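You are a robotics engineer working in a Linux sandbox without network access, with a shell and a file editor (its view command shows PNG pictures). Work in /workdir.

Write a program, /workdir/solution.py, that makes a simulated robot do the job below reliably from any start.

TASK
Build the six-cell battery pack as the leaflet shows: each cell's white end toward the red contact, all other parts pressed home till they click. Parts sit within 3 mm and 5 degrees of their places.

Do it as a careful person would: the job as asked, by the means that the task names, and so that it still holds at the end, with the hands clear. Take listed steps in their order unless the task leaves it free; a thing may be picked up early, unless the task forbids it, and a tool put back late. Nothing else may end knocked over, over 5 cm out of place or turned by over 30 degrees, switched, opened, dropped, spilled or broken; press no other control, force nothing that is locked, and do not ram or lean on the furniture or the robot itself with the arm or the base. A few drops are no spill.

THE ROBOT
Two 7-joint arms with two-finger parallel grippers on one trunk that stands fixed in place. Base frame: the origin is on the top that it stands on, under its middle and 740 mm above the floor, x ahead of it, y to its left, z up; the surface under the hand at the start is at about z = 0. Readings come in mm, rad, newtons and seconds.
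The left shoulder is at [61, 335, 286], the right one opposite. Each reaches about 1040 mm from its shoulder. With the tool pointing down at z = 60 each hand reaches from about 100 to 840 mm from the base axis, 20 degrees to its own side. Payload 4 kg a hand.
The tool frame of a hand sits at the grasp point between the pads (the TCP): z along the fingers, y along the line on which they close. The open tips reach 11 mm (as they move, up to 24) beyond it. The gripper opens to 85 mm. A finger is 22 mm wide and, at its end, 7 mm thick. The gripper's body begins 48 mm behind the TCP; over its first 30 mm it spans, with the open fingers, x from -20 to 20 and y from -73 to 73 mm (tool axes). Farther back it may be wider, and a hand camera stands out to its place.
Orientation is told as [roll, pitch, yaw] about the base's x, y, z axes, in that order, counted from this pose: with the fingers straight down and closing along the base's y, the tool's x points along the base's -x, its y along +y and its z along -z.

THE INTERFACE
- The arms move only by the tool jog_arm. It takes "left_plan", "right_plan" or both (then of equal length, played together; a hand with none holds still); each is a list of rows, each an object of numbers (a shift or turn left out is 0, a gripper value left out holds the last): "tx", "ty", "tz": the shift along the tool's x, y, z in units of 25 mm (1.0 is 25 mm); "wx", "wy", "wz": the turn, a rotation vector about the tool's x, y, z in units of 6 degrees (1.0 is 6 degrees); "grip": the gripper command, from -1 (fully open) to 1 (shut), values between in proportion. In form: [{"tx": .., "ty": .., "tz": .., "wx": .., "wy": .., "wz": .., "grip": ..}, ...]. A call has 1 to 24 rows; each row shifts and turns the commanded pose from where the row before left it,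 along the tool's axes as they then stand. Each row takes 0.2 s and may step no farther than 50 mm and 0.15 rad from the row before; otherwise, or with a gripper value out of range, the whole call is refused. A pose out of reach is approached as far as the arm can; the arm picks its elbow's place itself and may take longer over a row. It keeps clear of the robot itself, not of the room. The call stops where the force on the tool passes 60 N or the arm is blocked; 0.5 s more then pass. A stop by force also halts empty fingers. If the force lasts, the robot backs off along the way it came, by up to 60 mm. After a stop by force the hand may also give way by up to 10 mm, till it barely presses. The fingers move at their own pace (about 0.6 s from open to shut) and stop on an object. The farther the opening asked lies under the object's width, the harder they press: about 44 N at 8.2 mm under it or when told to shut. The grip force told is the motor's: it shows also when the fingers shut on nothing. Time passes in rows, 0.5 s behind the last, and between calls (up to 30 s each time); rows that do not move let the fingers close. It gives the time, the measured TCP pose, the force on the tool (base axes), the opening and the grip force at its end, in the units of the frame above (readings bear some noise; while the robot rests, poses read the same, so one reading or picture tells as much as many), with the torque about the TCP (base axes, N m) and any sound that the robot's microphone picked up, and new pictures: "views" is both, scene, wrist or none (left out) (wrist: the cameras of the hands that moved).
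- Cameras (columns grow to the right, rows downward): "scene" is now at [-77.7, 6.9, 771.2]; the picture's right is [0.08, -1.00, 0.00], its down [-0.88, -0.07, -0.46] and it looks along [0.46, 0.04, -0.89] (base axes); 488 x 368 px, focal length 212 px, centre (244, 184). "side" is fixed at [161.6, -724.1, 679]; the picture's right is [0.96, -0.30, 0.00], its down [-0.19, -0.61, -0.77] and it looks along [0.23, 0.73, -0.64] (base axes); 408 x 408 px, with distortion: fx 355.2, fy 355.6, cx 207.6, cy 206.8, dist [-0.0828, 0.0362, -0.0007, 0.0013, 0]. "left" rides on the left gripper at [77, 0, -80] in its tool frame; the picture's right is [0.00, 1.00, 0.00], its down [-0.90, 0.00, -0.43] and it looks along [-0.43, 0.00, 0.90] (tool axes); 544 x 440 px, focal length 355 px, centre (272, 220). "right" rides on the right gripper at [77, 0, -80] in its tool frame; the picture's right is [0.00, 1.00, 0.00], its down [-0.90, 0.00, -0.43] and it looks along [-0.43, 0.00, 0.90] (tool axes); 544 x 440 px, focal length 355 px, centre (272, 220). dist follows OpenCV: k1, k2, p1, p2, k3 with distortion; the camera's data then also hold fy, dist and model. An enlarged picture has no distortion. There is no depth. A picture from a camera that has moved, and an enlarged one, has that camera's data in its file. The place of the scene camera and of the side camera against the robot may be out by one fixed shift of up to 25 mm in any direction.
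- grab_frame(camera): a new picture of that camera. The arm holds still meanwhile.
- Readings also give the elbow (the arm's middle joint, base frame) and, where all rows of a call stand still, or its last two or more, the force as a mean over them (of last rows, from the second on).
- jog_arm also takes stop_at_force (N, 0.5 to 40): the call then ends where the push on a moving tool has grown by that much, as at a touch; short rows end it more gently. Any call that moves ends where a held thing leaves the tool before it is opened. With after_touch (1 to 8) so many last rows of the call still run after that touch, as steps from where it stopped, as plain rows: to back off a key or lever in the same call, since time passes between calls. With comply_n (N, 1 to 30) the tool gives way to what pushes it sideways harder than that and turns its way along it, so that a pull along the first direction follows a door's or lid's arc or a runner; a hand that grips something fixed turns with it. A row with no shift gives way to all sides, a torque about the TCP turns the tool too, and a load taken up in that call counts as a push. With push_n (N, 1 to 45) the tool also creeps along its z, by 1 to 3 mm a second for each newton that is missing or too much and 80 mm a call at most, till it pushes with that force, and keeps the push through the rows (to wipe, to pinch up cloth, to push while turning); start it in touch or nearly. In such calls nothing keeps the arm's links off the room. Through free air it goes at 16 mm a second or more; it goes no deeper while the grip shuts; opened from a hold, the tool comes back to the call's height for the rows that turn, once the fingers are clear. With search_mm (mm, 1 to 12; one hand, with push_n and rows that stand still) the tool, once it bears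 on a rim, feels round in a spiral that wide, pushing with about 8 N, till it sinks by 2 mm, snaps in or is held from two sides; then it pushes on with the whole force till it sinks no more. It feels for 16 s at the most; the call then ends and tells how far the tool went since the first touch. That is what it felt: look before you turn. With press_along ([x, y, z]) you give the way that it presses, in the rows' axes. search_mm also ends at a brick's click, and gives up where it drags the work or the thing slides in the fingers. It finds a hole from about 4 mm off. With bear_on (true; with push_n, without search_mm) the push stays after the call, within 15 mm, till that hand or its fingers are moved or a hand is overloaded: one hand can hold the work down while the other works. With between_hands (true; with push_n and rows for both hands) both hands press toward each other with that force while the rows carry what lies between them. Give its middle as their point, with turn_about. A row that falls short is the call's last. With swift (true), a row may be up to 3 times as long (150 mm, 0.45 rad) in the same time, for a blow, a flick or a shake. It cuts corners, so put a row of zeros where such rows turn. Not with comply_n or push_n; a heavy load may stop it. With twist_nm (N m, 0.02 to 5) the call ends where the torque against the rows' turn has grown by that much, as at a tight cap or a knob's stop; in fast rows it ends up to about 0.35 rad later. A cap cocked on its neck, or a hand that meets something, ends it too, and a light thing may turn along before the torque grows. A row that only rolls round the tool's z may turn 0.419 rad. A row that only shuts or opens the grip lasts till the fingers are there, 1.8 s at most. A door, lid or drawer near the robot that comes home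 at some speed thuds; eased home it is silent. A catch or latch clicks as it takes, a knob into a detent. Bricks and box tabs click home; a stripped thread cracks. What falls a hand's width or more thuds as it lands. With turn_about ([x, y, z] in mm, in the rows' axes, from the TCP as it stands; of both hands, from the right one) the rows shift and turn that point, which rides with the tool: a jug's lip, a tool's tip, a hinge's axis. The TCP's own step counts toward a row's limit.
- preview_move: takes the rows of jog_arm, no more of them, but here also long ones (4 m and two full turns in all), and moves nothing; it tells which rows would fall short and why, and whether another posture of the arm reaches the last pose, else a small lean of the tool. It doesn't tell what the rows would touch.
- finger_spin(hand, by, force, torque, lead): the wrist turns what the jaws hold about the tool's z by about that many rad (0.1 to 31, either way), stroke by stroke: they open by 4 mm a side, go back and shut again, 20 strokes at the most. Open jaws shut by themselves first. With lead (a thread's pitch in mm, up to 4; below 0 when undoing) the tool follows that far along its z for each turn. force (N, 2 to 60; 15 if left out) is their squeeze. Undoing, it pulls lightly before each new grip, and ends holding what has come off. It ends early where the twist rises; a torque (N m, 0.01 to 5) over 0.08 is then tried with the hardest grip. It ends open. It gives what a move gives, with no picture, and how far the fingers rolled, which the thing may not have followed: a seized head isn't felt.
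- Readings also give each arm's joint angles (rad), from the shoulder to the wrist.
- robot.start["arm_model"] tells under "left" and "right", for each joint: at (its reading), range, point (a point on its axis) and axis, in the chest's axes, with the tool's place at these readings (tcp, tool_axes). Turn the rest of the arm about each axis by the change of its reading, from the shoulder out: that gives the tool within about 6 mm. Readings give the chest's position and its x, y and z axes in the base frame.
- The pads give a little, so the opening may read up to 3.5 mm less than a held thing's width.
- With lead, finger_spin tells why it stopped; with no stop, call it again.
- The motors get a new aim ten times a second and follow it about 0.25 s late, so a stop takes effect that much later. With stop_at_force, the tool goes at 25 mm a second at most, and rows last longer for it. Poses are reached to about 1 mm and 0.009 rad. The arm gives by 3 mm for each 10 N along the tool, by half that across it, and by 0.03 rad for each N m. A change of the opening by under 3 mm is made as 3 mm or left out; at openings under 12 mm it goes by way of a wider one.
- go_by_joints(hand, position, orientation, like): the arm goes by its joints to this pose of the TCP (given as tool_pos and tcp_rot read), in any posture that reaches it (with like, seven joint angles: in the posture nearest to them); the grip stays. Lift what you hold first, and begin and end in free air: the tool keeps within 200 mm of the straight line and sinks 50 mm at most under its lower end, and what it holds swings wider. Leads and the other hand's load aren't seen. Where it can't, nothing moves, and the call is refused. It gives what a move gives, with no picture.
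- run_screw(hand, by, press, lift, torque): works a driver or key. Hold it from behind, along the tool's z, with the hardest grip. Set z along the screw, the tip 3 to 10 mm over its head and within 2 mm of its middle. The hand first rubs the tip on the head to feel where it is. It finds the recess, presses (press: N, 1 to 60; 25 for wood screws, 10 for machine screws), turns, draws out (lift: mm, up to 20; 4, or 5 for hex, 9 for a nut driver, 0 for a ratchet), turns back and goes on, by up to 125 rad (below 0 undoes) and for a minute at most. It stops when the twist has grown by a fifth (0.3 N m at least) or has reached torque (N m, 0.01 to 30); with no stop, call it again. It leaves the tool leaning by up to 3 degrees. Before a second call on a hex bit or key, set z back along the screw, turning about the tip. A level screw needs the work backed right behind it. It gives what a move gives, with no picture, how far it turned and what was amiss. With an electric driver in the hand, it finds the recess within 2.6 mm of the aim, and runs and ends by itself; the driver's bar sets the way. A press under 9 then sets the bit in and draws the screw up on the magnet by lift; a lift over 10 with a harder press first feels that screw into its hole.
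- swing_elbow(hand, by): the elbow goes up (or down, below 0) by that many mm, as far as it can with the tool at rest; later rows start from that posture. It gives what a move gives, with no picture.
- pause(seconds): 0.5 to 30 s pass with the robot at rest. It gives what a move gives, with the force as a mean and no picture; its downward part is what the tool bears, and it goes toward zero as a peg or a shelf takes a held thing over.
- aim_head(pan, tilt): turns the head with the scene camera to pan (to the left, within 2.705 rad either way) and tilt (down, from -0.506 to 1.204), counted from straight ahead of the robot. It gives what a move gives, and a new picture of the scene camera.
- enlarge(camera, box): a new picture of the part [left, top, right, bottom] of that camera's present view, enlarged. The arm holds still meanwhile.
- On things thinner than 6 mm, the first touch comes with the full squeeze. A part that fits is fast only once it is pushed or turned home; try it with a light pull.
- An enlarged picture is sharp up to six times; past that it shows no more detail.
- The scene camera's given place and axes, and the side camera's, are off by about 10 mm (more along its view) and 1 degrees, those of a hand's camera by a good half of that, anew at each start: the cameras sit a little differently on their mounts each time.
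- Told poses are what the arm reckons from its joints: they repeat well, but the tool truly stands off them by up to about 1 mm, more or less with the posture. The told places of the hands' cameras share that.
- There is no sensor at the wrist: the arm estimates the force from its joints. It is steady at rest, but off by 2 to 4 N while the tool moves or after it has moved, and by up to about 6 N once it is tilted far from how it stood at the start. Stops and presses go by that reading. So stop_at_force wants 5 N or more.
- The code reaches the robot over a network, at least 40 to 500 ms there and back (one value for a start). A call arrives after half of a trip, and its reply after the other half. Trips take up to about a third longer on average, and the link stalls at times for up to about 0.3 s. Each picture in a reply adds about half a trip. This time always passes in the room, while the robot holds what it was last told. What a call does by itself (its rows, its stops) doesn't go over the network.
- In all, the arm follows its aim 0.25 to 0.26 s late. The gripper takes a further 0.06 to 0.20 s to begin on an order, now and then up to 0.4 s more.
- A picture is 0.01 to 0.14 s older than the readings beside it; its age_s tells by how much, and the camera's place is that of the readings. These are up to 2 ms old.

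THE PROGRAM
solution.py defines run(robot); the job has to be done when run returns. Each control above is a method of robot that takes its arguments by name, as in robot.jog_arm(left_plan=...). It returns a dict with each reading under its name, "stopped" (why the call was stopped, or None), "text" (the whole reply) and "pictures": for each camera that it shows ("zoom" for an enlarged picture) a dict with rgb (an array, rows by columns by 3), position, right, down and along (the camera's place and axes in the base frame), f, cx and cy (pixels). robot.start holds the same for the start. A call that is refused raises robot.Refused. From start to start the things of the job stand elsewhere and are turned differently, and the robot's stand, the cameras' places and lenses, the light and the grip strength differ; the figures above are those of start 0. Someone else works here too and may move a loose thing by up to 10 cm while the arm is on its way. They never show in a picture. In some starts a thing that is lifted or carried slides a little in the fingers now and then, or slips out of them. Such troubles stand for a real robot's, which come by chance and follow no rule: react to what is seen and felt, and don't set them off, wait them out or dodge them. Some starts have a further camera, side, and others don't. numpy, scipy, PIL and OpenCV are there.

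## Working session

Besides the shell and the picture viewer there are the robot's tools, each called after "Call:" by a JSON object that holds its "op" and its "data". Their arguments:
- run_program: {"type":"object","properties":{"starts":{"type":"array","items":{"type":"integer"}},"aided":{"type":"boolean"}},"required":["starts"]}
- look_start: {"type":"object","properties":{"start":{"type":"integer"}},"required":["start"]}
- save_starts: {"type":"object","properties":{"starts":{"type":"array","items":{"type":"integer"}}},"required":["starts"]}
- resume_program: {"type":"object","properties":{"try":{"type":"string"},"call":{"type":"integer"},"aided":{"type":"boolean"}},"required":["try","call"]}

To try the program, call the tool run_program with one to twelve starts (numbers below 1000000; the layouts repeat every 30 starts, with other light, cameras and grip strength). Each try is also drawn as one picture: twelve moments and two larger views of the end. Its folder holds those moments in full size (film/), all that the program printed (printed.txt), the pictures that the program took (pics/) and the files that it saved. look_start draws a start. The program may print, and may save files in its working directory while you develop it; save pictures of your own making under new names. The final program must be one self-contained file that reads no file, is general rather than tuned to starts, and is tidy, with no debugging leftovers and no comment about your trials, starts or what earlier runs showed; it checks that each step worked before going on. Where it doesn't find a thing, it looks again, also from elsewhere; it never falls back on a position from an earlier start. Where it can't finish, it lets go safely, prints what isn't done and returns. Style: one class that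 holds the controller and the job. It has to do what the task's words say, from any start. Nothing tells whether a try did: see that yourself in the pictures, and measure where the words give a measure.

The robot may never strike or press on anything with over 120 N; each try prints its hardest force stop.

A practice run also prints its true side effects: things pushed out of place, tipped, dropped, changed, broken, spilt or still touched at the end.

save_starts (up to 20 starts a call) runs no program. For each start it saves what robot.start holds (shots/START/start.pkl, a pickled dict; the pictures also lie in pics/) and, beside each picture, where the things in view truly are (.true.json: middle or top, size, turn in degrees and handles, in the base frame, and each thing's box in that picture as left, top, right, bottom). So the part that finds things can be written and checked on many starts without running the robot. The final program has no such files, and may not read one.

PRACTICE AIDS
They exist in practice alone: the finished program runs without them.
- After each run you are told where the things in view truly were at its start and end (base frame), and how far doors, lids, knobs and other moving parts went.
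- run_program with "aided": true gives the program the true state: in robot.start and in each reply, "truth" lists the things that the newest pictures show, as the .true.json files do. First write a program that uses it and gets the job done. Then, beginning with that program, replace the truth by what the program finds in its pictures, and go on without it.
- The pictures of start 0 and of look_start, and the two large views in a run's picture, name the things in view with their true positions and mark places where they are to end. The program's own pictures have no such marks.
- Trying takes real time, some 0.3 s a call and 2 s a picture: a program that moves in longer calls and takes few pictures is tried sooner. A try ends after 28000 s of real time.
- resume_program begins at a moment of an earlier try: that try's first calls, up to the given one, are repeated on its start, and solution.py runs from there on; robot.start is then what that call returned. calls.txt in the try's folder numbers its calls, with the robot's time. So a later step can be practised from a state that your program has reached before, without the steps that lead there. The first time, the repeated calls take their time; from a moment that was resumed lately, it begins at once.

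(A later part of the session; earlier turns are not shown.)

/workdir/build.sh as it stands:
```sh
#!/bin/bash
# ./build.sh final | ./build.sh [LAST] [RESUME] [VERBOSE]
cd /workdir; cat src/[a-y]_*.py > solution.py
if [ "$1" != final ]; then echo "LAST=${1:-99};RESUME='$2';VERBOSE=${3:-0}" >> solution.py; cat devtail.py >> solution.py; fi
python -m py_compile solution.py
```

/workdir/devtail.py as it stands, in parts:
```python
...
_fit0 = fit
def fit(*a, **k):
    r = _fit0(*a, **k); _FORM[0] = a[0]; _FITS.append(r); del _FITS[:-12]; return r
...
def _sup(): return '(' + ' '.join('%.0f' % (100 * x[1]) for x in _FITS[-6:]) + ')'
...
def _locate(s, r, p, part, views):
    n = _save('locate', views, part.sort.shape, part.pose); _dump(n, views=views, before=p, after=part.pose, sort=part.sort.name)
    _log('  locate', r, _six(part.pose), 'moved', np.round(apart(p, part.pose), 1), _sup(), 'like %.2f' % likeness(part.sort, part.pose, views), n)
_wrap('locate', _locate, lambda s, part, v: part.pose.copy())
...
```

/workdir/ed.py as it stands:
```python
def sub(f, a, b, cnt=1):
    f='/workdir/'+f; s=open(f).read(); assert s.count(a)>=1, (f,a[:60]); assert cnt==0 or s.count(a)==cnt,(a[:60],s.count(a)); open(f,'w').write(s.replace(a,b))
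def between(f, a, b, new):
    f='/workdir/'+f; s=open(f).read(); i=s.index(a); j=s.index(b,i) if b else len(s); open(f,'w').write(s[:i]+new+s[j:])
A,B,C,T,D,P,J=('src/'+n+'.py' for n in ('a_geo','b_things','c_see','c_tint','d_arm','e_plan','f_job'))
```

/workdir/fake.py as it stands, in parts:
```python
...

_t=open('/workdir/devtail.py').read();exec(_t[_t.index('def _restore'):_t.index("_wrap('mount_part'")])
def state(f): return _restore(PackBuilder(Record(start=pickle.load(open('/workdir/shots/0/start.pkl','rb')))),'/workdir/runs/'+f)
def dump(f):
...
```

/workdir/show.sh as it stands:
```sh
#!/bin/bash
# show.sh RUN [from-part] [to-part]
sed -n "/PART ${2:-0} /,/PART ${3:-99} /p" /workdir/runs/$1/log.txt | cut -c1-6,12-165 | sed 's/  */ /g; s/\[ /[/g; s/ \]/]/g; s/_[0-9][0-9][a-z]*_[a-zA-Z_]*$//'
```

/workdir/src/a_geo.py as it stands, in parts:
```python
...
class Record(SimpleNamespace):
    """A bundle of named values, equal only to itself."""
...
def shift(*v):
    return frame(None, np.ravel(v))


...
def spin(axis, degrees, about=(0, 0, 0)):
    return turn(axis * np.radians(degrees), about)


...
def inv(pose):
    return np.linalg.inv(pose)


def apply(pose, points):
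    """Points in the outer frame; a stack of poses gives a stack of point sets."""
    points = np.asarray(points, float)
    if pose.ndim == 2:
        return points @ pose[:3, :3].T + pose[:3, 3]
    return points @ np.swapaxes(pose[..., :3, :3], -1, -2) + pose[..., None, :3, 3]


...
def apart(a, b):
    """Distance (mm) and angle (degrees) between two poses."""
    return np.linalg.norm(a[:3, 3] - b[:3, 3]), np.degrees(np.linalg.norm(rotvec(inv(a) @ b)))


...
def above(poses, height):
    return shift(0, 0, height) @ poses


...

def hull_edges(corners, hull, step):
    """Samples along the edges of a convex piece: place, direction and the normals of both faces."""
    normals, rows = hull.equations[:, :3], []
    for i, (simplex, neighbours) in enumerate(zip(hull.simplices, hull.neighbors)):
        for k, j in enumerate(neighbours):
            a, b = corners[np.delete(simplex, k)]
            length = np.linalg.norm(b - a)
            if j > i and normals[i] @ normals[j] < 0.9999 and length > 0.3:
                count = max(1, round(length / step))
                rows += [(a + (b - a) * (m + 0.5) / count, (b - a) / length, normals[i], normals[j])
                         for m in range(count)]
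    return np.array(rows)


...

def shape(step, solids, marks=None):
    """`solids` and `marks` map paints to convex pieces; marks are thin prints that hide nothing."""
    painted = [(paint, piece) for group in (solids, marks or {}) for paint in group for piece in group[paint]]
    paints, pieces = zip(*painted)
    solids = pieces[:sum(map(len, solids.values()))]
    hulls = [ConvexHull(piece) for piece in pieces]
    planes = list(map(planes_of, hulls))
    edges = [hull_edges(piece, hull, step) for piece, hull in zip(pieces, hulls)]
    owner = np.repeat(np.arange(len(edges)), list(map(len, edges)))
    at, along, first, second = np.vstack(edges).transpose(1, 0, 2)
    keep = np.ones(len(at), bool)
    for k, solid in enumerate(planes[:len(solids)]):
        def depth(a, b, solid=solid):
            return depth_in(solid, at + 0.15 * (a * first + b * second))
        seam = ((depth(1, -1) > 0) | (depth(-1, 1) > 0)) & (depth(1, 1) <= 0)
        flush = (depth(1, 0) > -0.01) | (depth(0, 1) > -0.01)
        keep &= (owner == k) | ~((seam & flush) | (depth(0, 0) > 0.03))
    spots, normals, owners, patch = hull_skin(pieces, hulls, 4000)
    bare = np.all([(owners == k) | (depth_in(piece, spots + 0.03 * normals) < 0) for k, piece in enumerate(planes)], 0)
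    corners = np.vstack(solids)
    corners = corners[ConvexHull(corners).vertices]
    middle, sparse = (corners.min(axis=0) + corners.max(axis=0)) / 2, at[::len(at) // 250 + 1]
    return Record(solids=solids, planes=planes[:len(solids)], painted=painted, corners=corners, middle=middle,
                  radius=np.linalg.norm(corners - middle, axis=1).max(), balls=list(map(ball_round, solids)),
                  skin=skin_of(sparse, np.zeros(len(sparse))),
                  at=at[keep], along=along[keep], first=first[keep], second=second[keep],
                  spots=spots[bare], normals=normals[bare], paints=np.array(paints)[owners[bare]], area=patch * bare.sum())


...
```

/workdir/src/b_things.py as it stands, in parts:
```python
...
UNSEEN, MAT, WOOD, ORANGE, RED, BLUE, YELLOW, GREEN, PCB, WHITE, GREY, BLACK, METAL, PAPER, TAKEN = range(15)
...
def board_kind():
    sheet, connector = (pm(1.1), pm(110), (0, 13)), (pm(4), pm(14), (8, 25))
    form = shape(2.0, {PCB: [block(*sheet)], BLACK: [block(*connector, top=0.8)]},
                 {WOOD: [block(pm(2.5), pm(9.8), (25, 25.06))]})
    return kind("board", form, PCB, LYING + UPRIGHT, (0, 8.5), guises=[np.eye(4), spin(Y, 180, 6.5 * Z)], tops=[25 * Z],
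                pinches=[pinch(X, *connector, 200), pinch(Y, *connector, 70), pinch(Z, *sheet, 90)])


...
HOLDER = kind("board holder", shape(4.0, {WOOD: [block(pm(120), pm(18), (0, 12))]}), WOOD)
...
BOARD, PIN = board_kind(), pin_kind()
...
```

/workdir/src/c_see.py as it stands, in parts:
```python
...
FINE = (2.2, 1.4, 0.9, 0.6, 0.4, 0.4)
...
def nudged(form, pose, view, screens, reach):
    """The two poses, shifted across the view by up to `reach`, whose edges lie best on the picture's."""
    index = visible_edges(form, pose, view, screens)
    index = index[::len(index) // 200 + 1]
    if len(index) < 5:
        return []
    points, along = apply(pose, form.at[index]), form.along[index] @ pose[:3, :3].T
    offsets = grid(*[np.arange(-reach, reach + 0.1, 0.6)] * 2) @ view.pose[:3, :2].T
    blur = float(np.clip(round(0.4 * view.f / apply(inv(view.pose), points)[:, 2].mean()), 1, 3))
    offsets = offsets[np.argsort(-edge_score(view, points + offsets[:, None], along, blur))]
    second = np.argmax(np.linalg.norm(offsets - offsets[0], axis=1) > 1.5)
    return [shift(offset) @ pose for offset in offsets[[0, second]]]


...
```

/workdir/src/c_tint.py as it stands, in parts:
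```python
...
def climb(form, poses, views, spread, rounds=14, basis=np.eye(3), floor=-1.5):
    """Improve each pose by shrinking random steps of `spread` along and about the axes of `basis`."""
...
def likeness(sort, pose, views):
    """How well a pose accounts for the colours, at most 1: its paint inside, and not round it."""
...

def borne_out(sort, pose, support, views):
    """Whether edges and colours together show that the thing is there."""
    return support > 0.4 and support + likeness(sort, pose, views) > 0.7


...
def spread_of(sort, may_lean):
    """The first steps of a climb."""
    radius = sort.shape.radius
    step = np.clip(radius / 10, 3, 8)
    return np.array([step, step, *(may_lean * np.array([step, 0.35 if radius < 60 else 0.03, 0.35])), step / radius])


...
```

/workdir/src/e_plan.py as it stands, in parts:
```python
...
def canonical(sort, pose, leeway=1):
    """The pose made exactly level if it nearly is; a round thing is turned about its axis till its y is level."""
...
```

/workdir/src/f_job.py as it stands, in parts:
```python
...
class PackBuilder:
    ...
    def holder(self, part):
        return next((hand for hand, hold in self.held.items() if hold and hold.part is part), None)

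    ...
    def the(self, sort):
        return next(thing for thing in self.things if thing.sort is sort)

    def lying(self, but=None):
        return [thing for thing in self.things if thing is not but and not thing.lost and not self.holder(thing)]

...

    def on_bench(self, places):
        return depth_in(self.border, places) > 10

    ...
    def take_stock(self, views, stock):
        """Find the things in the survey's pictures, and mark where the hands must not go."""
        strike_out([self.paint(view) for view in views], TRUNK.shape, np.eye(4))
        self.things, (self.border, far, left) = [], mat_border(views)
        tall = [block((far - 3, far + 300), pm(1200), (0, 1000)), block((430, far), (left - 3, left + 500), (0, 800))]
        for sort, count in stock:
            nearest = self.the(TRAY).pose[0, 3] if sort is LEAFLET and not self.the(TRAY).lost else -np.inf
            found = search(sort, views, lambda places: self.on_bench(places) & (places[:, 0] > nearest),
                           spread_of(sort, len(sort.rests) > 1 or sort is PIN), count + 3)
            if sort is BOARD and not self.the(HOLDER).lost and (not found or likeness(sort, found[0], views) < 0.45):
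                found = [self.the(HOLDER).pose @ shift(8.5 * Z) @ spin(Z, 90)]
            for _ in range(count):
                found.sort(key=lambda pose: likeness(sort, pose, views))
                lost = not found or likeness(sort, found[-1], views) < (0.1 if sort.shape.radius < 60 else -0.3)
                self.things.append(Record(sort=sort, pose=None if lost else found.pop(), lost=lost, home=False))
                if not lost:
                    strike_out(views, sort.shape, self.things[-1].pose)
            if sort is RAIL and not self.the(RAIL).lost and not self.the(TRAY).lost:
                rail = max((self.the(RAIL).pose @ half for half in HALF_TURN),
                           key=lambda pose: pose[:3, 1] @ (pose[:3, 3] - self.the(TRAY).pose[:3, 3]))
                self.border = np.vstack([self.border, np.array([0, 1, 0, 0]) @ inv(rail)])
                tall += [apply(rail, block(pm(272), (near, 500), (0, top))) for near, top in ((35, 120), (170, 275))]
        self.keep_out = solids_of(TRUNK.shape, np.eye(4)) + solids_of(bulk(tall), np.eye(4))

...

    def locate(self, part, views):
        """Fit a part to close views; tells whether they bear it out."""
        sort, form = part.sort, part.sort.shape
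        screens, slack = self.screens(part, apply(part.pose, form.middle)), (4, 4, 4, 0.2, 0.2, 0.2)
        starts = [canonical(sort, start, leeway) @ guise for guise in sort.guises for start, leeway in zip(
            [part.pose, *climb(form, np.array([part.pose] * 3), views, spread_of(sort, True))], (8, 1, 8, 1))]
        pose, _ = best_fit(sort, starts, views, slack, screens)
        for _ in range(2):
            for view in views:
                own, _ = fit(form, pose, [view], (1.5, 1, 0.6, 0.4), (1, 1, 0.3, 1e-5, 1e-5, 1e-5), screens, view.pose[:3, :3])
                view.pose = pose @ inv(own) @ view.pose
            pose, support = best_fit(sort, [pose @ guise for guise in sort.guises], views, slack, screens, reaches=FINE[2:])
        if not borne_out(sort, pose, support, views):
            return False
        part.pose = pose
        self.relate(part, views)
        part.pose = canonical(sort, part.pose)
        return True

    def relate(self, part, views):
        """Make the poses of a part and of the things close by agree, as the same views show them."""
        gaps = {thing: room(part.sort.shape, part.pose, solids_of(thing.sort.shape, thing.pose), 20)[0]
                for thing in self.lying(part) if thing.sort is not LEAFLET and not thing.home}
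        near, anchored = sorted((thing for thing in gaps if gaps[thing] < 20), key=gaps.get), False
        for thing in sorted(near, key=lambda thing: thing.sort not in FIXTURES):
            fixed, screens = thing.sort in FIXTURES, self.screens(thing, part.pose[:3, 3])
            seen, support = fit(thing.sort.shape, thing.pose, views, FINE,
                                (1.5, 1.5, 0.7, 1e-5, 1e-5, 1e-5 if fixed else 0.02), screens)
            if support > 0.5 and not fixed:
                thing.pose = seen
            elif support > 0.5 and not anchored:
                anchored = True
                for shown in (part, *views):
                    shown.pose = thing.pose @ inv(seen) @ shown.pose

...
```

View /workdir/v/a.png

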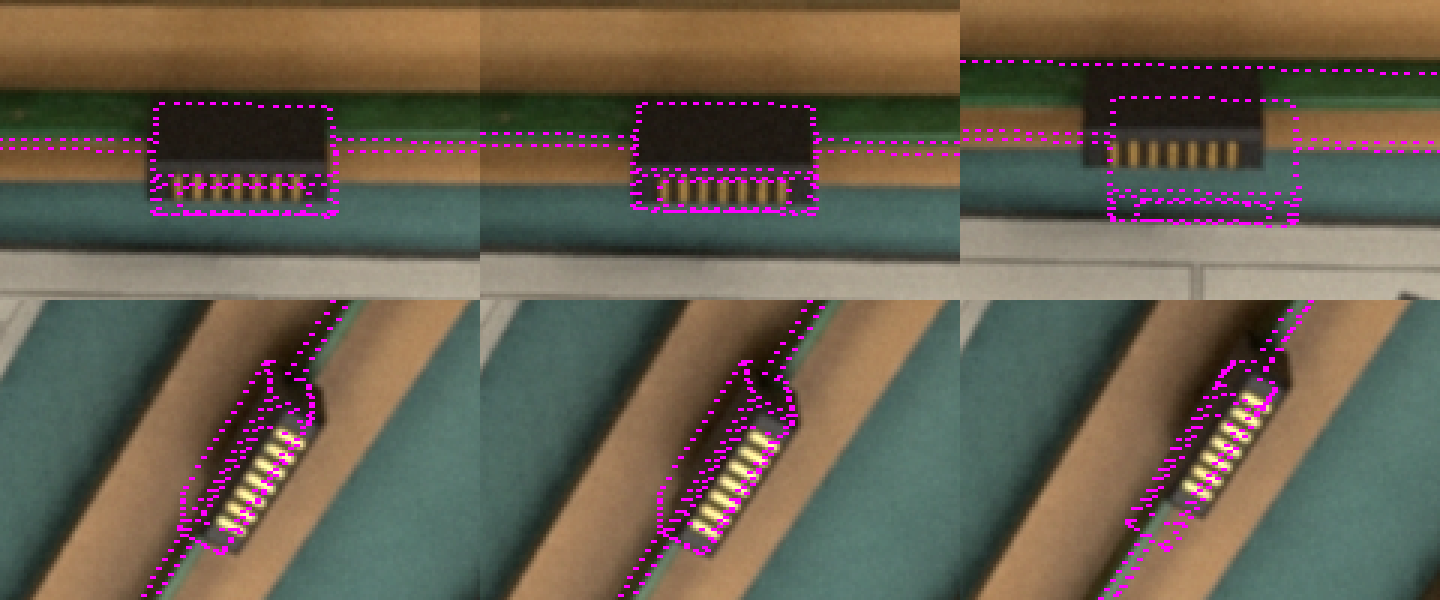

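```bash
cd /workdir && python - <<'EOF'
from ed import *
sub(A,'def hull_edges(corners, hull, step):','def hull_edges(corners, hull, step, most=200):')
sub(A,'count = max(1, round(length / step))','count = int(np.clip(round(length / step), 1, most))')
sub(A,'def shape(step, solids, marks=None):','def shape(step, solids, marks=None, most=200):')
sub(A,'hull_edges(piece, hull, step) for piece, hull in zip(pieces, hulls)]','hull_edges(piece, hull, step, most) for piece, hull in zip(pieces, hulls)]')
sub(B,'form = shape(2.0, {PCB','form = shape(1.2, {PCB')
sub(B,'(25, 25.06))]})\n','(25, 25.06))]}, 40)\n')
sub(B,'(0, 8.5), guises','(0, 8.3), guises')
sub(J,'shift(8.5 * Z)','shift(BOARD.heights[1] * Z)')
sub(T,'def borne_out','''def fit_together(sort, pose, views, slack, screens):
    """Fit a thing to views that may each be out by a small shift; gives the views as corrected, too."""
    form, views = sort.shape, [Record(**vars(view)) for view in views]
    pose, _ = fit(form, pose, views, FINE, slack, screens)
    for reach in (3, 0):
        for view in views:
            own, _ = max((fit(form, start, [view], FINE[2:5], (1, 1, 0.3, 1e-5, 1e-5, 1e-5), screens, view.pose[:3, :3])
                          for start in nudged(form, pose, view, screens, reach) or [pose]), key=lambda found: found[1])
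            view.pose = pose @ inv(own) @ view.pose
        pose, support = fit(form, pose, views, FINE[2:], slack, screens)
    return Record(pose=pose, support=support, views=views, merit=support + likeness(sort, pose, views) / 2)


def borne_out''')
sub(C,'''    second = np.argmax(np.linalg.norm(offsets - offsets[0], axis=1) > 1.5)
    return [shift(offset) @ pose for offset in offsets[[0, second]]]''','''    others = offsets[np.linalg.norm(offsets - offsets[0], axis=1) > 1.5]
    return [shift(offset) @ pose for offset in (offsets[0], *others[:1])]''')
between(J,'    def locate','    def relate','''    def locate(self, part, views):
        """Fit a part to close views, resting level if they allow it; tells whether they bear it out."""
        sort, form, fits = part.sort, part.sort.shape, []
        screens = self.screens(part, apply(part.pose, form.middle))
        for start in (part.pose, *climb(form, np.array([part.pose] * 3), views, spread_of(sort, True))[:2]):
            for guise in sort.guises:
                fits.append(fit_together(sort, canonical(sort, start) @ guise, views, (4, 4, 4, 0.2, 0.2, 0.2), screens))
        for start in (part.pose, max(fits, key=lambda found: found.merit).pose):
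            for guise, height in itertools.product(sort.guises, sort.heights):
                level = canonical(sort, start, 8) @ guise
                drop = apply(level, form.corners)[:, 2].min() - height
                if abs(drop) < 6 and np.abs(level[2, :3]).max() > 0.99999:
                    fits.append(fit_together(sort, above(level, -drop), views, (4, 4, 1e-3, 1e-5, 1e-5, 0.2), screens))
                    fits[-1].merit += 0.08
        best = max(fits, key=lambda found: found.merit)
        if not borne_out(sort, best.pose, best.support, best.views):
            return False
        part.pose, views[:] = best.pose, best.views
        self.relate(part, views)
        part.pose = canonical(sort, part.pose)
        return True

''')
sub('devtail.py',"_sup(), 'like %.2f'","'sup %.2f' % _fit0(part.sort.shape, part.pose, views, (.4,), (.01,)*3+(1e-5,)*3, s.screens(part, part.pose[:3,3]))[1], 'like %.2f'")
EOF
./build.sh final; cat > t_loc.py <<'EOF'
from fake import *
import glob
for f in sum((sorted(glob.glob('runs/'+a+'*_locate.pkl')) for a in sys.argv[1:]),[]):
    b,V,part,d=dump(f[5:-4]);part.pose=d['before'];part.lost=False;t=time.time()
    r=b.locate(part,V);m=part.sort.shape.middle
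    print(f[5:-11],r,apply(part.pose,m).round(1),'vs old',(apply(part.pose,m)-apply(d['after'],m)).round(1),'lean %.0f'%np.degrees(np.arccos(min(1,np.abs(part.pose[2,:3]).max()))),'%.0f'%apart(part.pose,d['after'])[1],'like %.2f'%likeness(part.sort,part.pose,V),'sup %.2f'%fit(part.sort.shape,part.pose,V,(.4,),(.01,)*3+(1e-5,)*3,b.screens(part,part.pose[:3,3]))[1],round(time.time()-t,1))
EOF
python t_loc.py 021_start4/ 018_start1/
```

```text
021_start4/o001_00bri True [213.1 -53.7   2.7] vs old [-0.5 -0.  -1.1] lean 0 0 like 0.75 sup 0.86 1.8
021_start4/o011_01bri True [ 289.1 -332.2    2.7] vs old [-0.  0. -0.] lean 0 0 like 0.70 sup 0.87 1.6
021_start4/o021_02bri True [362.  -87.7   2.7] vs old [-0.1 -0.  -0. ] lean 0 0 like 0.67 sup 0.90 2.0
021_start4/o031_03bri True [ 399.8 -434.1    2.7] vs old [-0.1  0.  -0.4] lean 0 0 like 0.65 sup 0.88 1.6
021_start4/o041_04cel True [339.1 227.7  17.1] vs old [-0.3  0.1 -0.5] lean 0 0 like 0.62 sup 0.64 1.3
021_start4/o048_05cel True [295.1 322.   17.1] vs old [-0.2 -0.6 -1. ] lean 0 0 like 0.60 sup 0.75 1.5
021_start4/o055_06cel True [341.6 320.   17.1] vs old [ 0.   0.5 -1.1] lean 0 0 like 0.62 sup 0.67 1.4
021_start4/o062_07cel True [244.9 323.5  17.1] vs old [0.3 0.7 0.3] lean 0 4 like 0.49 sup 0.68 1.4
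021_start4/o069_08cel True [291.7 229.9  17.1] vs old [-0.1 -0.  -0.7] lean 0 0 like 0.59 sup 0.72 1.4
021_start4/o076_09cel True [243.  231.7  17.1] vs old [-0.1 -0.1 -0.6] lean 0 0 like 0.61 sup 0.69 1.3
021_start4/o083_10boa True [525.8 -39.1  20.4] vs old [-0.1 -0.2 -0.6] lean 0 0 like 0.26 sup 0.82 1.8
021_start4/o085_10boa True [523.3 -39.9  20.8] vs old [-3.3 21.7  8.8] lean 0 161 like 0.24 sup 0.80 1.6
021_start4/o087_10boa True [525.8 -39.2  20.7] vs old [-0.2  8.7  9. ] lean 0 167 like 0.32 sup 0.83 1.7
021_start4/o091_10boa True [526.5 -49.3   9.4] vs old [-0.4 -1.4 -2.6] lean 15 3 like -0.00 sup 0.70 1.4
021_start4/o093_10boa True [525.8 -39.   20.4] vs old [-0.6 15.4  7.8] lean 0 161 like 0.24 sup 0.83 1.6
021_start4/o095_10boa True [525.8 -36.5  20.4] vs old [ 0.5 19.5  5.4] lean 0 162 like 0.26 sup 0.82 1.7
021_start4/o098_10boa True [525.8 -38.3  20.3] vs old [-0.2  0.  -2.5] lean 0 1 like 0.35 sup 0.75 1.5
021_start4/o105_11swi True [476.8  26.4   3.8] vs old [ 0.2 -0.  -1.3] lean 0 16 like 0.70 sup 0.95 1.6
021_start4/o108_11swi True [476.8  26.    3.9] vs old [-0.1  0.4 -0.7] lean 0 0 like 0.75 sup 0.96 1.6
021_start4/o112_11swi True [199.8 -29.9   3. ] vs old [-0.3 -0.2 -0.9] lean 0 0 like 0.74 sup 0.84 1.2
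021_start4/o123_12fus True [ 509.1 -203.8    3. ] vs old [-0.2 -0.6 -1.4] lean 0 0 like 0.83 sup 0.97 1.4
021_start4/o134_13lid True [284.7  25.4   6.5] vs old [ 0.   0.1 -0.4] lean 0 0 like 0.78 sup 0.98 2.2
021_start4/o143_13lid True [290.8   1.7   6.5] vs old [ 0.1  0.  -0.5] lean 0 0 like 0.78 sup 1.00 2.0
021_start4/o152_13lid True [260.8   1.6   6.5] vs old [-0.1  0.1 -1.1] lean 0 0 like 0.75 sup 1.00 1.9
021_start4/o161_13lid True [198.5 -89.6   6.5] vs old [ 0.  -0.5  0.3] lean 0 3 like 0.78 sup 0.83 1.9
021_start4/o168_14pin True [ 293.1 -282.2    6.5] vs old [-0.1 -0.1 -0.4] lean 0 0 like 0.80 sup 0.88 1.3
021_start4/o178_15pin True [ 531.8 -378.1    6.5] vs old [-0.1 -0.1 -0.3] lean 0 0 like 0.73 sup 0.90 1.3
021_start4/o183_15pin True [322.   96.3   6.5] vs old [-0.  -0.1 -0.4] lean 0 0 like 0.74 sup 0.88 1.3
018_start1/o001_00bri True [ 531.8 -277.3    2.7] vs old [ 0.  -0.  -0.4] lean 0 0 like 0.75 sup 0.93 1.5
018_start1/o011_01bri True [ 232.7 -266.3    2.7] vs old [-1.3  1.  -2.5] lean 0 0 like 0.74 sup 0.88 1.5
018_start1/o021_02bri True [354.    3.6   2.9] vs old [ 1.5 -0.1 -0.2] lean 0 0 like 0.69 sup 0.94 1.9
018_start1/o033_03bri True [ 518.3 -165.7    2.7] vs old [ 1.8 -1.3 -1. ] lean 0 0 like 0.70 sup 0.93 1.9
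018_start1/o041_03bri True [420.  -35.7  15.9] vs old [-0.8 -1.  -1.6] lean 0 0 like 0.60 sup 0.90 1.4
018_start1/o044_03bri True [420.9 -35.8  16.8] vs old [-0.2 -0.8 -0.8] lean 0 0 like 0.59 sup 0.91 1.4
018_start1/o047_03bri True [418.5 -35.1  15.4] vs old [ 0. -0. -0.] lean 0 0 like 0.68 sup 0.88 1.4
018_start1/o050_03bri True [420.6 -36.2  17.4] vs old [-0.2 -1.2 -0.5] lean 0 0 like 0.63 sup 0.91 1.4
018_start1/o053_03bri True [419.4 -35.8  15.2] vs old [ 1.  -0.8 -0.3] lean 0 0 like 0.68 sup 0.89 1.3
018_start1/o056_03bri True [421.2 -34.7  17.9] vs old [ 0. -0. -0.] lean 0 0 like 0.66 sup 0.90 1.5
```

```bash
cd /workdir && python - <<'EOF'
from ed import *
sub(J,'''        for start in (part.pose, max(fits, key=lambda found: found.merit).pose):
''','''        for start in (part.pose, max(fits, key=lambda found: found.merit).pose, *self.slots(sort)):
''')
sub(J,'''    def on_bench''','''    def slots(self, sort):
        """Where a thing stands if it is in a holder of its own."""
        holders = [thing for thing in self.lying() if thing.sort is HOLDER and sort is BOARD]
        return [holder.pose @ shift(BOARD.heights[1] * Z) @ spin(Z, 90) for holder in holders]

    def on_bench''')
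between(J,'            if sort is BOARD and not self.the(HOLDER)','            for _ in range(count):','''            if self.slots(sort) and (not found or likeness(sort, found[0], views) < 0.45):
                found = self.slots(sort)
''')
EOF
./build.sh final; time python fake.py 3; ./build.sh; free -m
```

```text
3 |br r52/5 l5/45 |br r19/0 l52/45 |br r52/2 l5/37 |br l52/4 r5/44 |ce l18/0 |ce l18/15 |ce l18/0 |ce l18/15 |ce l18/0 |ce l18/0 |bo l28/5 r8/37 |sw l19/7 r19/44 |fu r19/4 l19/44 |li r60/0 |pi r5/14 l13/45 |pi r5/5 l13/52 sim 1009 cpu 42
               total        used        free      shared  buff/cache   available
Mem:            3984         358        3425          13         423        3626
Swap:              0           0           0
real	0m43.133s
user	0m39.989s
sys	0m2.393s
```

Call:
{"op": "run_program", "data": {"starts": [1,2,7,8,12,14]}}

```text
start 1: the program ran to its end; ended at 1820 s after 741 calls; force stops 0; side effects: none; picture: runs/022_start1/film.png
truly, at the start (base frame, mm): lithium cell middle [289.0, 339.0, 17.0], turned -107.0 degrees; lithium cell middle [335.0, 326.0, 17.0], turned 73.0 degrees; lithium cell middle [381.0, 312.0, 17.0], turned -107.0 degrees; lithium cell middle [263.0, 251.0, 17.0], turned 73.0 degrees; lithium cell middle [309.0, 237.0, 17.0], turned 73.0 degrees; lithium cell middle [355.0, 224.0, 17.0], turned -107.0 degrees; blue contact bridge middle [234.0, -267.0, 3.0], turned -86.0 degrees; red contact bridge middle [533.0, -277.0, 3.0], turned -42.0 degrees; white contact bridge middle [354.0, 5.0, 3.0], turned 18.0 degrees; white contact bridge middle [518.0, -164.0, 3.0], turned -99.0 degrees; protection board middle [516.0, -14.0, 21.0], turned -85.0 degrees; yellow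 fuse middle [288.0, -357.0, 3.0], turned -94.0 degrees; white thermal switch middle [236.0, -429.0, 3.0], turned -53.0 degrees; battery lid middle [203.0, -58.0, 7.0], turned -88.0 degrees; locking pin middle [326.0, -412.0, 7.0], turned -116.0 degrees; locking pin middle [294.0, -297.0, 7.0], turned -94.0 degrees
truly, at the end (base frame, mm): lithium cell middle [403.0, 37.0, 22.0], turned -90.0 degrees; lithium cell middle [437.0, 37.0, 22.0], turned -90.0 degrees; lithium cell middle [437.0, -36.0, 22.0], turned -90.0 degrees; lithium cell middle [403.0, -35.0, 22.0], turned -90.0 degrees; lithium cell middle [403.0, -107.0, 22.0], turned -90.0 degrees; lithium cell middle [438.0, -108.0, 22.0], turned -91.0 degrees; blue contact bridge middle [420.0, 73.0, 23.0], turned -90.0 degrees; red contact bridge middle [420.0, -143.0, 23.0], turned -90.0 degrees; white contact bridge middle [420.0, -71.0, 23.0], turned -90.0 degrees; white contact bridge middle [420.0, 1.0, 23.0], turned -91.0 degrees; protection board middle [420.0, -35.0, 31.0], turned 90.0 degrees; yellow fuse middle [420.0, -155.0, 23.0], turned 90.0 degrees; white thermal switch middle [420.0, 84.0, 23.0], turned 90.0 degrees; battery lid middle [420.0, -35.0, 29.0], turned -90.0 degrees; locking pin middle [420.0, 96.0, 34.0], turned -131.0 degrees; locking pin middle [420.0, -166.0, 34.0], turned -165.0 degrees
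16 placed; blue bridge: it slipped out of the fingers; blue bridge: it slipped out of the fingers; pin: it slipped out of the fingers; The pack is built. real 1422

start 2: the program ran to its end; ended at 1380 s after 571 calls; force stops 0; side effects: none; picture: runs/022_start2/film.png
truly, at the start (base frame, mm): lithium cell middle [321.0, 432.0, 17.0], turned -109.0 degrees; lithium cell middle [367.0, 417.0, 17.0], turned 71.0 degrees; lithium cell middle [412.0, 401.0, 17.0], turned -109.0 degrees; lithium cell middle [292.0, 345.0, 17.0], turned 71.0 degrees; lithium cell middle [337.0, 329.0, 17.0], turned 71.0 degrees; lithium cell middle [383.0, 314.0, 17.0], turned -109.0 degrees; blue contact bridge middle [198.0, -64.0, 3.0], turned -3.0 degrees; red contact bridge middle [323.0, 86.0, 3.0], turned -147.0 degrees; white contact bridge middle [222.0, -2.0, 3.0], turned 95.0 degrees; white contact bridge middle [292.0, -57.0, 3.0], turned 42.0 degrees; protection board middle [517.0, 72.0, 21.0], turned -88.0 degrees; yellow fuse middle [531.0, -72.0, 3.0], turned 173.0 degrees; white thermal switch middle [267.0, -255.0, 3.0], turned 85.0 degrees; battery lid middle [216.0, 101.0, 7.0], turned -141.0 degrees; locking pin middle [224.0, -209.0, 7.0], turned 21.0 degrees; locking pin middle [364.0, -350.0, 7.0], turned -18.0 degrees
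truly, at the end (base frame, mm): lithium cell middle [404.0, 65.0, 22.0], turned -90.0 degrees; lithium cell middle [403.0, 137.0, 22.0], turned -90.0 degrees; lithium cell middle [438.0, 137.0, 22.0], turned -90.0 degrees; lithium cell middle [403.0, -8.0, 22.0], turned -90.0 degrees; lithium cell middle [437.0, 65.0, 22.0], turned -90.0 degrees; lithium cell middle [438.0, -7.0, 22.0], turned -90.0 degrees; blue contact bridge middle [420.0, 173.0, 23.0], turned 90.0 degrees; red contact bridge middle [421.0, -43.0, 23.0], turned 90.0 degrees; white contact bridge middle [420.0, 101.0, 23.0], turned 90.0 degrees; white contact bridge middle [420.0, 29.0, 23.0], turned 90.0 degrees; protection board middle [420.0, 65.0, 31.0], turned 90.0 degrees; yellow fuse middle [531.0, -72.0, 3.0], turned 173.0 degrees; white thermal switch middle [420.0, 185.0, 23.0], turned 90.0 degrees; battery lid middle [216.0, 101.0, 7.0], turned -141.0 degrees; locking pin middle [224.0, -209.0, 7.0], turned 21.0 degrees; locking pin middle [364.0, -350.0, 7.0], turned -18.0 degrees
12 placed; yellow fuse: there is no room to grip it; yellow fuse: there is no room to grip it; yellow fuse: there is no room to grip it; yellow fuse: there is no room to grip it; yellow fuse: there is no room to grip it; yellow fuse: there is no room to grip it; yellow fuse: there is no room to grip it; yellow fuse: there is no room to grip it; yellow fuse: there is no room to grip it; yellow fuse: there is no room to grip it; yellow fuse: there is no room to grip it; yellow fuse: there is no room to grip it; yellow fuse: there is no room to grip it; yellow fuse: there is no room to grip it; Not done: ye real 1007

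start 7: the program ran to its end; ended at 1374 s after 601 calls; force stops 0; side effects: none; picture: runs/022_start7/film.png
truly, at the start (base frame, mm): lithium cell middle [257.0, 396.0, 17.0], turned -90.0 degrees; lithium cell middle [305.0, 396.0, 17.0], turned 90.0 degrees; lithium cell middle [353.0, 396.0, 17.0], turned -90.0 degrees; lithium cell middle [257.0, 304.0, 17.0], turned 90.0 degrees; lithium cell middle [305.0, 304.0, 17.0], turned 90.0 degrees; lithium cell middle [353.0, 304.0, 17.0], turned -90.0 degrees; blue contact bridge middle [577.0, -191.0, 3.0], turned -26.0 degrees; red contact bridge middle [485.0, 13.0, 3.0], turned -7.0 degrees; white contact bridge middle [231.0, 118.0, 3.0], turned 30.0 degrees; white contact bridge middle [145.0, -43.0, 3.0], turned 44.0 degrees; protection board middle [525.0, 65.0, 21.0], turned -90.0 degrees; yellow fuse middle [272.0, -90.0, 3.0], turned -86.0 degrees; white thermal switch middle [283.0, -174.0, 3.0], turned -70.0 degrees; battery lid middle [285.0, 99.0, 7.0], turned -92.0 degrees; locking pin middle [160.0, -214.0, 7.0], turned 150.0 degrees; locking pin middle [514.0, -113.0, 7.0], turned -91.0 degrees
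truly, at the end (base frame, mm): lithium cell middle [404.0, 138.0, 22.0], turned -90.0 degrees; lithium cell middle [403.0, 65.0, 22.0], turned -90.0 degrees; lithium cell middle [402.0, -6.0, 22.0], turned -90.0 degrees; lithium cell middle [437.0, 138.0, 22.0], turned -90.0 degrees; lithium cell middle [437.0, 65.0, 22.0], turned -90.0 degrees; lithium cell middle [437.0, -7.0, 22.0], turned -90.0 degrees; blue contact bridge middle [420.0, 173.0, 23.0], turned 90.0 degrees; red contact bridge middle [420.0, -43.0, 23.0], turned -90.0 degrees; white contact bridge middle [420.0, 29.0, 23.0], turned -91.0 degrees; white contact bridge middle [420.0, 101.0, 23.0], turned -91.0 degrees; protection board middle [420.0, 65.0, 31.0], turned 90.0 degrees; yellow fuse middle [420.0, -54.0, 23.0], turned 90.0 degrees; white thermal switch middle [420.0, 185.0, 23.0], turned 90.0 degrees; battery lid middle [420.0, 65.0, 29.0], turned -90.0 degrees; locking pin middle [420.0, 197.0, 34.0], turned 47.0 degrees; locking pin middle [420.0, -66.0, 34.0], turned -55.0 degrees
16 placed; The pack is built. real 1178

start 8: the program ran to its end; ended at 1809 s after 718 calls; force stops 0; side effects: none; picture: runs/022_start8/film.png
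truly, at the start (base frame, mm): lithium cell middle [300.0, 329.0, 17.0], turned -113.0 degrees; lithium cell middle [345.0, 310.0, 17.0], turned 67.0 degrees; lithium cell middle [389.0, 292.0, 17.0], turned -113.0 degrees; lithium cell middle [265.0, 244.0, 17.0], turned 67.0 degrees; lithium cell middle [309.0, 225.0, 17.0], turned 67.0 degrees; lithium cell middle [353.0, 207.0, 17.0], turned -113.0 degrees; blue contact bridge middle [188.0, -202.0, 3.0], turned -30.0 degrees; red contact bridge middle [290.0, -222.0, 3.0], turned 162.0 degrees; white contact bridge middle [491.0, -406.0, 3.0], turned 95.0 degrees; white contact bridge middle [533.0, -145.0, 3.0], turned -140.0 degrees; protection board middle [507.0, 37.0, 21.0], turned -91.0 degrees; yellow fuse middle [543.0, -216.0, 3.0], turned 82.0 degrees; white thermal switch middle [188.0, -287.0, 3.0], turned -178.0 degrees; battery lid middle [196.0, -49.0, 7.0], turned -146.0 degrees; locking pin middle [241.0, -231.0, 7.0], turned 111.0 degrees; locking pin middle [449.0, -219.0, 7.0], turned -168.0 degrees
truly, at the end (base frame, mm): lithium cell middle [245.0, -87.0, 9.0], turned 98.0 degrees; lithium cell middle [416.0, -17.0, 26.0], turned -125.0 degrees; lithium cell middle [358.0, -161.0, 9.0], turned -103.0 degrees; lithium cell middle [456.0, -63.0, 19.0], turned -162.0 degrees; lithium cell middle [348.0, -55.0, 20.0], turned -125.0 degrees; lithium cell middle [376.0, -76.0, 22.0], turned -125.0 degrees; blue contact bridge middle [423.0, 23.0, 27.0], turned -125.0 degrees; red contact bridge middle [300.0, -154.0, 16.0], turned 55.0 degrees; white contact bridge middle [341.0, -95.0, 20.0], turned 55.0 degrees; white contact bridge middle [382.0, -36.0, 23.0], turned -125.0 degrees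; protection board middle [361.0, -65.0, 30.0], turned -125.0 degrees; yellow fuse middle [369.0, -127.0, 18.0], turned -112.0 degrees; white thermal switch middle [430.0, 33.0, 27.0], turned 55.0 degrees; battery lid middle [230.0, -60.0, 16.0], turned -119.0 degrees; locking pin middle [241.0, -231.0, 7.0], turned 111.0 degrees; locking pin middle [449.0, -219.0, 7.0], turned -168.0 degrees
13 placed; white bridge: it slipped out of the fingers; cell: it slipped out of the fingers; lid: it caught on the rim of its seat; lid: it caught on the rim of its seat; lid: it caught on the rim of its seat; lid: it caught on the rim of its seat; lid: it caught on the rim of its seat; lid: it caught on the rim of its seat; lid: it caught on the rim of its seat; lid: it caught on the rim of its seat; lid: it caught on the rim of its seat; lid: it caught on the rim of its seat; Not done: lid, pin, pin real 1612

start 12: the program ran to its end; ended at 1281 s after 624 calls; force stops 0; side effects: none; picture: runs/022_start12/film.png
truly, at the start (base frame, mm): lithium cell middle [402.0, 411.0, 17.0], turned -78.0 degrees; lithium cell middle [449.0, 422.0, 17.0], turned 102.0 degrees; lithium cell middle [496.0, 432.0, 17.0], turned -78.0 degrees; lithium cell middle [422.0, 321.0, 17.0], turned 102.0 degrees; lithium cell middle [469.0, 332.0, 17.0], turned 102.0 degrees; lithium cell middle [515.0, 342.0, 17.0], turned -78.0 degrees; blue contact bridge middle [520.0, -290.0, 3.0], turned -146.0 degrees; red contact bridge middle [525.0, -194.0, 3.0], turned -75.0 degrees; white contact bridge middle [271.0, -91.0, 3.0], turned -77.0 degrees; white contact bridge middle [267.0, -325.0, 3.0], turned 107.0 degrees; protection board middle [521.0, 5.0, 21.0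], turned -98.0 degrees; yellow fuse middle [237.0, 129.0, 3.0], turned 172.0 degrees; white thermal switch middle [233.0, -210.0, 3.0], turned -29.0 degrees; battery lid middle [182.0, 77.0, 7.0], turned 123.0 degrees; locking pin middle [438.0, -328.0, 7.0], turned 179.0 degrees; locking pin middle [342.0, -44.0, 7.0], turned 117.0 degrees
truly, at the end (base frame, mm): lithium cell middle [403.0, -7.0, 22.0], turned -90.0 degrees; lithium cell middle [404.0, 65.0, 22.0], turned -90.0 degrees; lithium cell middle [403.0, 138.0, 22.0], turned -90.0 degrees; lithium cell middle [438.0, -7.0, 22.0], turned -90.0 degrees; lithium cell middle [438.0, 65.0, 22.0], turned -90.0 degrees; lithium cell middle [438.0, 137.0, 22.0], turned -90.0 degrees; blue contact bridge middle [420.0, 173.0, 23.0], turned -90.0 degrees; red contact bridge middle [420.0, -43.0, 23.0], turned -90.0 degrees; white contact bridge middle [420.0, 101.0, 23.0], turned 90.0 degrees; white contact bridge middle [420.0, 29.0, 23.0], turned 89.0 degrees; protection board middle [420.0, 65.0, 31.0], turned 90.0 degrees; yellow fuse middle [420.0, -54.0, 23.0], turned -90.0 degrees; white thermal switch middle [420.0, 185.0, 23.0], turned 90.0 degrees; battery lid middle [420.0, 65.0, 29.0], turned -90.0 degrees; locking pin middle [420.0, 196.0, 34.0], turned -29.0 degrees; locking pin middle [420.0, -66.0, 34.0], turned -101.0 degrees
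16 placed; red bridge: it slipped out of the fingers; cell: it slipped out of the fingers; The pack is built. real 1043

start 14: the program ran to its end; ended at 2000 s after 846 calls; force stops 0; side effects: none; picture: runs/022_start14/film.png
truly, at the start (base frame, mm): lithium cell middle [329.0, 435.0, 17.0], turned -81.0 degrees; lithium cell middle [377.0, 443.0, 17.0], turned 99.0 degrees; lithium cell middle [424.0, 450.0, 17.0], turned -81.0 degrees; lithium cell middle [344.0, 344.0, 17.0], turned 99.0 degrees; lithium cell middle [391.0, 352.0, 17.0], turned 99.0 degrees; lithium cell middle [439.0, 359.0, 17.0], turned -81.0 degrees; blue contact bridge middle [513.0, -103.0, 3.0], turned -65.0 degrees; red contact bridge middle [164.0, -102.0, 3.0], turned -38.0 degrees; white contact bridge middle [344.0, 102.0, 3.0], turned -5.0 degrees; white contact bridge middle [308.0, -71.0, 3.0], turned 28.0 degrees; protection board middle [564.0, 125.0, 4.0], turned -87.0 degrees; yellow fuse middle [508.0, -247.0, 3.0], turned -111.0 degrees; white thermal switch middle [130.0, -7.0, 3.0], turned -132.0 degrees; battery lid middle [297.0, 110.0, 7.0], turned -92.0 degrees; locking pin middle [476.0, 67.0, 7.0], turned 101.0 degrees; locking pin middle [214.0, 70.0, 7.0], turned 149.0 degrees
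truly, at the end (base frame, mm): lithium cell middle [403.0, 116.0, 22.0], turned -90.0 degrees; lithium cell middle [403.0, 187.0, 22.0], turned -90.0 degrees; lithium cell middle [438.0, 115.0, 22.0], turned -90.0 degrees; lithium cell middle [437.0, 43.0, 22.0], turned -90.0 degrees; lithium cell middle [438.0, 187.0, 22.0], turned -90.0 degrees; lithium cell middle [403.0, 44.0, 22.0], turned -90.0 degrees; blue contact bridge middle [420.0, 223.0, 23.0], turned -90.0 degrees; red contact bridge middle [420.0, 7.0, 23.0], turned -90.0 degrees; white contact bridge middle [420.0, 79.0, 23.0], turned -90.0 degrees; white contact bridge middle [420.0, 151.0, 23.0], turned 91.0 degrees; protection board middle [420.0, 115.0, 31.0], turned -90.0 degrees; yellow fuse middle [420.0, -4.0, 23.0], turned 91.0 degrees; white thermal switch middle [420.0, 235.0, 23.0], turned 90.0 degrees; battery lid middle [420.0, 115.0, 29.0], turned -90.0 degrees; locking pin middle [420.0, -16.0, 34.0], turned -120.0 degrees; locking pin middle [420.0, 246.0, 34.0], turned 159.0 degrees
16 placed; red bridge: it slipped out of the fingers; board: it did not go home; board: there is no room to grip it; board: there is no room to grip it; board: there is no room to grip it; board: there is no room to grip it; pin: the fingers did not get hold of it; pin: there is no room to grip it; pin: there is no room to grip it; pin: there is no room to grip it; pin: there is no room to grip it; pin: the fingers did not get hold of it; pin: there is no room to grip it; pin: the fingers did not get hold of it; pin: the fingers did not get hold of it; pin: it slipped out of the fingers; pin: it slipped  real 1609
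```

```bash
cd /workdir; ./show.sh 022_start8 13 99 | cut -c1-150 | head -60
```

```text
1274.0 PART 13 lid
1275.3 cmd l [194.3, -37.8, 234.3] F [-1.9, -1.0, -0.6] w 25.6 heard: thud
1283.8 locate True [196.4 -48.4 0. -0. -0. -145.5] moved [1.1 0.2] sup 0.84 like 0.51 o092
1283.8 PICK left w 60.0 cost 0.4 tilt 0 tip [6. 0. 4.] appr [0. 0. -1.]
1292.2 refit l [0. -0.6 0.5] [0. -0.1 -0.] (96 96 96) o093
1297.6 shut l 60.0
1299.6 hold l w 60.0 slide 0.0 moved [-0.6 -0.2 0.3] [0.1 0.1 -0.] (96) o094
1299.6 INSERT left
1304.3 hold l w 60.0 slide 0.75 moved [-0.1 0. 0.2] [0.1 -1.9 -0.1] (97) o095
1304.3 sight l [3.6 -1.9 0.8] [-0. 0. -0.] (31 33 29) o096
1311.2 cmd l [424.0, -41.6, 55.7] F [-0.5, -1.0, -1.2] w 60.0 stopped in row 5 (left hand): the force on the tool changed 
1312.9 creep l False [1.2 -0.4 -9.8 0.3 -0.1 -0.1]
1312.9 cmd l {'push_n': 12, 'search_mm': 3} [424.7, -38.3, 55.1] F [-3.3, -1.4, 5.9] w 60.0 the left tool went since the first touch: [0.3, 3.5, 0.1]
1331.7 MISHAP 97 Mishap('it caught on the rim of its seat') 
1331.7 INSERT left
1334.8 sight l [1.9 2.9 -1.6] [-0. -0. -0.] (45 64 59) o098
1341.8 cmd l [423.8, -38.6, 55.6] F [-0.6, -0.8, 0.1] w 60.0 stopped in row 4 (left hand): the force on the tool changed 
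1343.5 creep l False [-0.5 1.1 -12. 0.2 -0.1 0.]
1343.5 cmd l {'push_n': 12, 'search_mm': 3} [424.0, -36.2, 55.5] F [-2.6, -0.3, 7.7] w 60.0 the left tool went since the first touch: [0.1, 2.7, 0.1]
1362.3 MISHAP 99 Mishap('it caught on the rim of its seat') 
1362.3 PUTDOWN left
1365.9 cmd l [290.5, -36.5, 50.1] F [-0.6, -1.1, -0.7] w 60.0 stopped in row 7 (left hand): the force on the tool changed 
1368.2 creep l False [0.1 0.5 -26.5 -0.1 -0.2 -0.2]
1383.0 locate True [286.3 -31.4 15.3 1.6 -9.2 -94.4] moved [11.9 9.6] sup 0.95 like 0.79 o100
1383.0 PICK right w 60.0 cost 1.0 tilt 8 tip [6. 0. 4.] appr [0. 0. -1.]
1399.3 refit r [-0.7 -1.2 -0.7] [0.2 -0. -0.1] (100 100 100) o101
1404.8 shut r 60.0
1406.9 hold r w 60.0 slide 0.0 moved [0.4 -0. 0.5] [0. 0.2 0.] (95) o102
1406.9 INSERT right
1412.0 sight r [3.4 3.7 -2.] [0. -0. 0.] (34 46 47) o103
1418.9 cmd r [424.3, -36.4, 55.3] F [-0.6, -0.3, 1.8] w 60.0 stopped in row 4 (right hand): the force on the tool changed
1420.5 creep r False [0.7 0.2 -12.5 0.2 0. 0.]
1420.5 cmd r {'push_n': 12, 'search_mm': 3} [423.9, -33.8, 55.3] F [-2.3, 0.0, 6.5] w 60.0 the right tool went since the first touch: [-0.2, 2.9, 0.0]
1439.3 MISHAP 104 Mishap('it caught on the rim of its seat') 
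1439.3 INSERT right
1442.5 sight r [4.3 -0.4 -0.1] [-0. -0. -0.] (33 63 67) o105
1449.4 cmd r [426.0, -40.3, 55.2] F [-0.2, 0.9, 1.4] w 60.0 stopped in row 5 (right hand): the force on the tool changed
1451.1 creep r False [0.8 1. -10.4 0.3 -0. -0.2]
1451.1 cmd r {'push_n': 12, 'search_mm': 3} [426.5, -37.6, 55.2] F [-3.0, 0.6, 9.2] w 60.0 the right tool went since the first touch: [0.2, 2.8, 0.1]
1469.9 MISHAP 106 Mishap('it caught on the rim of its seat') 
1469.9 PUTDOWN right
1473.5 cmd r [260.4, -6.5, 36.2] F [0.2, 0.1, 0.5] w 60.0 stopped in row 12 (right hand): the force on the tool change
1476.7 creep r False [-0.5 0.4 -12.9 -0.3 -0.6 0.1]
1495.7 locate True [260. -0.7 13. -3.8 -4. -90.2] moved [0.6 5.] sup 0.95 like 0.79 o107
1495.7 PICK left w 60.0 cost 1.6 tilt 5 tip [6. 0. 4.] appr [0. 0. -1.]
1510.6 refit l [1. 0.6 -0.1] [-0.1 0. 0.1] (100 100 100) o108
1516.2 shut l 60.0
1518.4 hold l w 60.0 slide 0.0 moved [0.3 0.4 0.9] [0. -0. -0.1] (98) o109
1518.4 INSERT left
1523.3 sight l [4.2 -0.3 -0.1] [-0. -0. -0.] (22 33 31) o110
1530.1 cmd l [425.1, -40.6, 55.9] F [-0.6, -1.7, -0.4] w 60.0 stopped in row 4 (left hand): the force on the tool changed 
1531.8 creep l False [-0.1 -0.2 -10.8 -0. -0.2 -0.]
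1531.8 cmd l {'push_n': 12, 'search_mm': 3} [422.3, -41.5, 55.7] F [-0.9, -3.0, 6.7] w 60.0 the left tool went since the first touch: [-3.1, -0.7, 0.1
1550.7 MISHAP 111 Mishap('it caught on the rim of its seat') 
1550.7 INSERT left
1553.7 sight l [3.7 -1.9 -0.9] [-0. 0. -0.] (26 35 23) o112
1560.5 cmd l [423.5, -42.7, 55.8] F [-1.0, -0.5, 1.6] w 60.0 stopped in row 4 (left hand): the force on the tool changed 
1562.1 creep l False [0.3 0.9 -11.5 -0.3 0.1 -0.1]
1562.1 cmd l {'push_n': 12, 'search_mm': 3} [424.5, -39.1, 55.7] F [-2.6, -1.6, 5.9] w 60.0 the left tool went since the first touch: [0.7, 3.5, 0.1]
1580.9 MISHAP 113 Mishap('it caught on the rim of its seat') 
```

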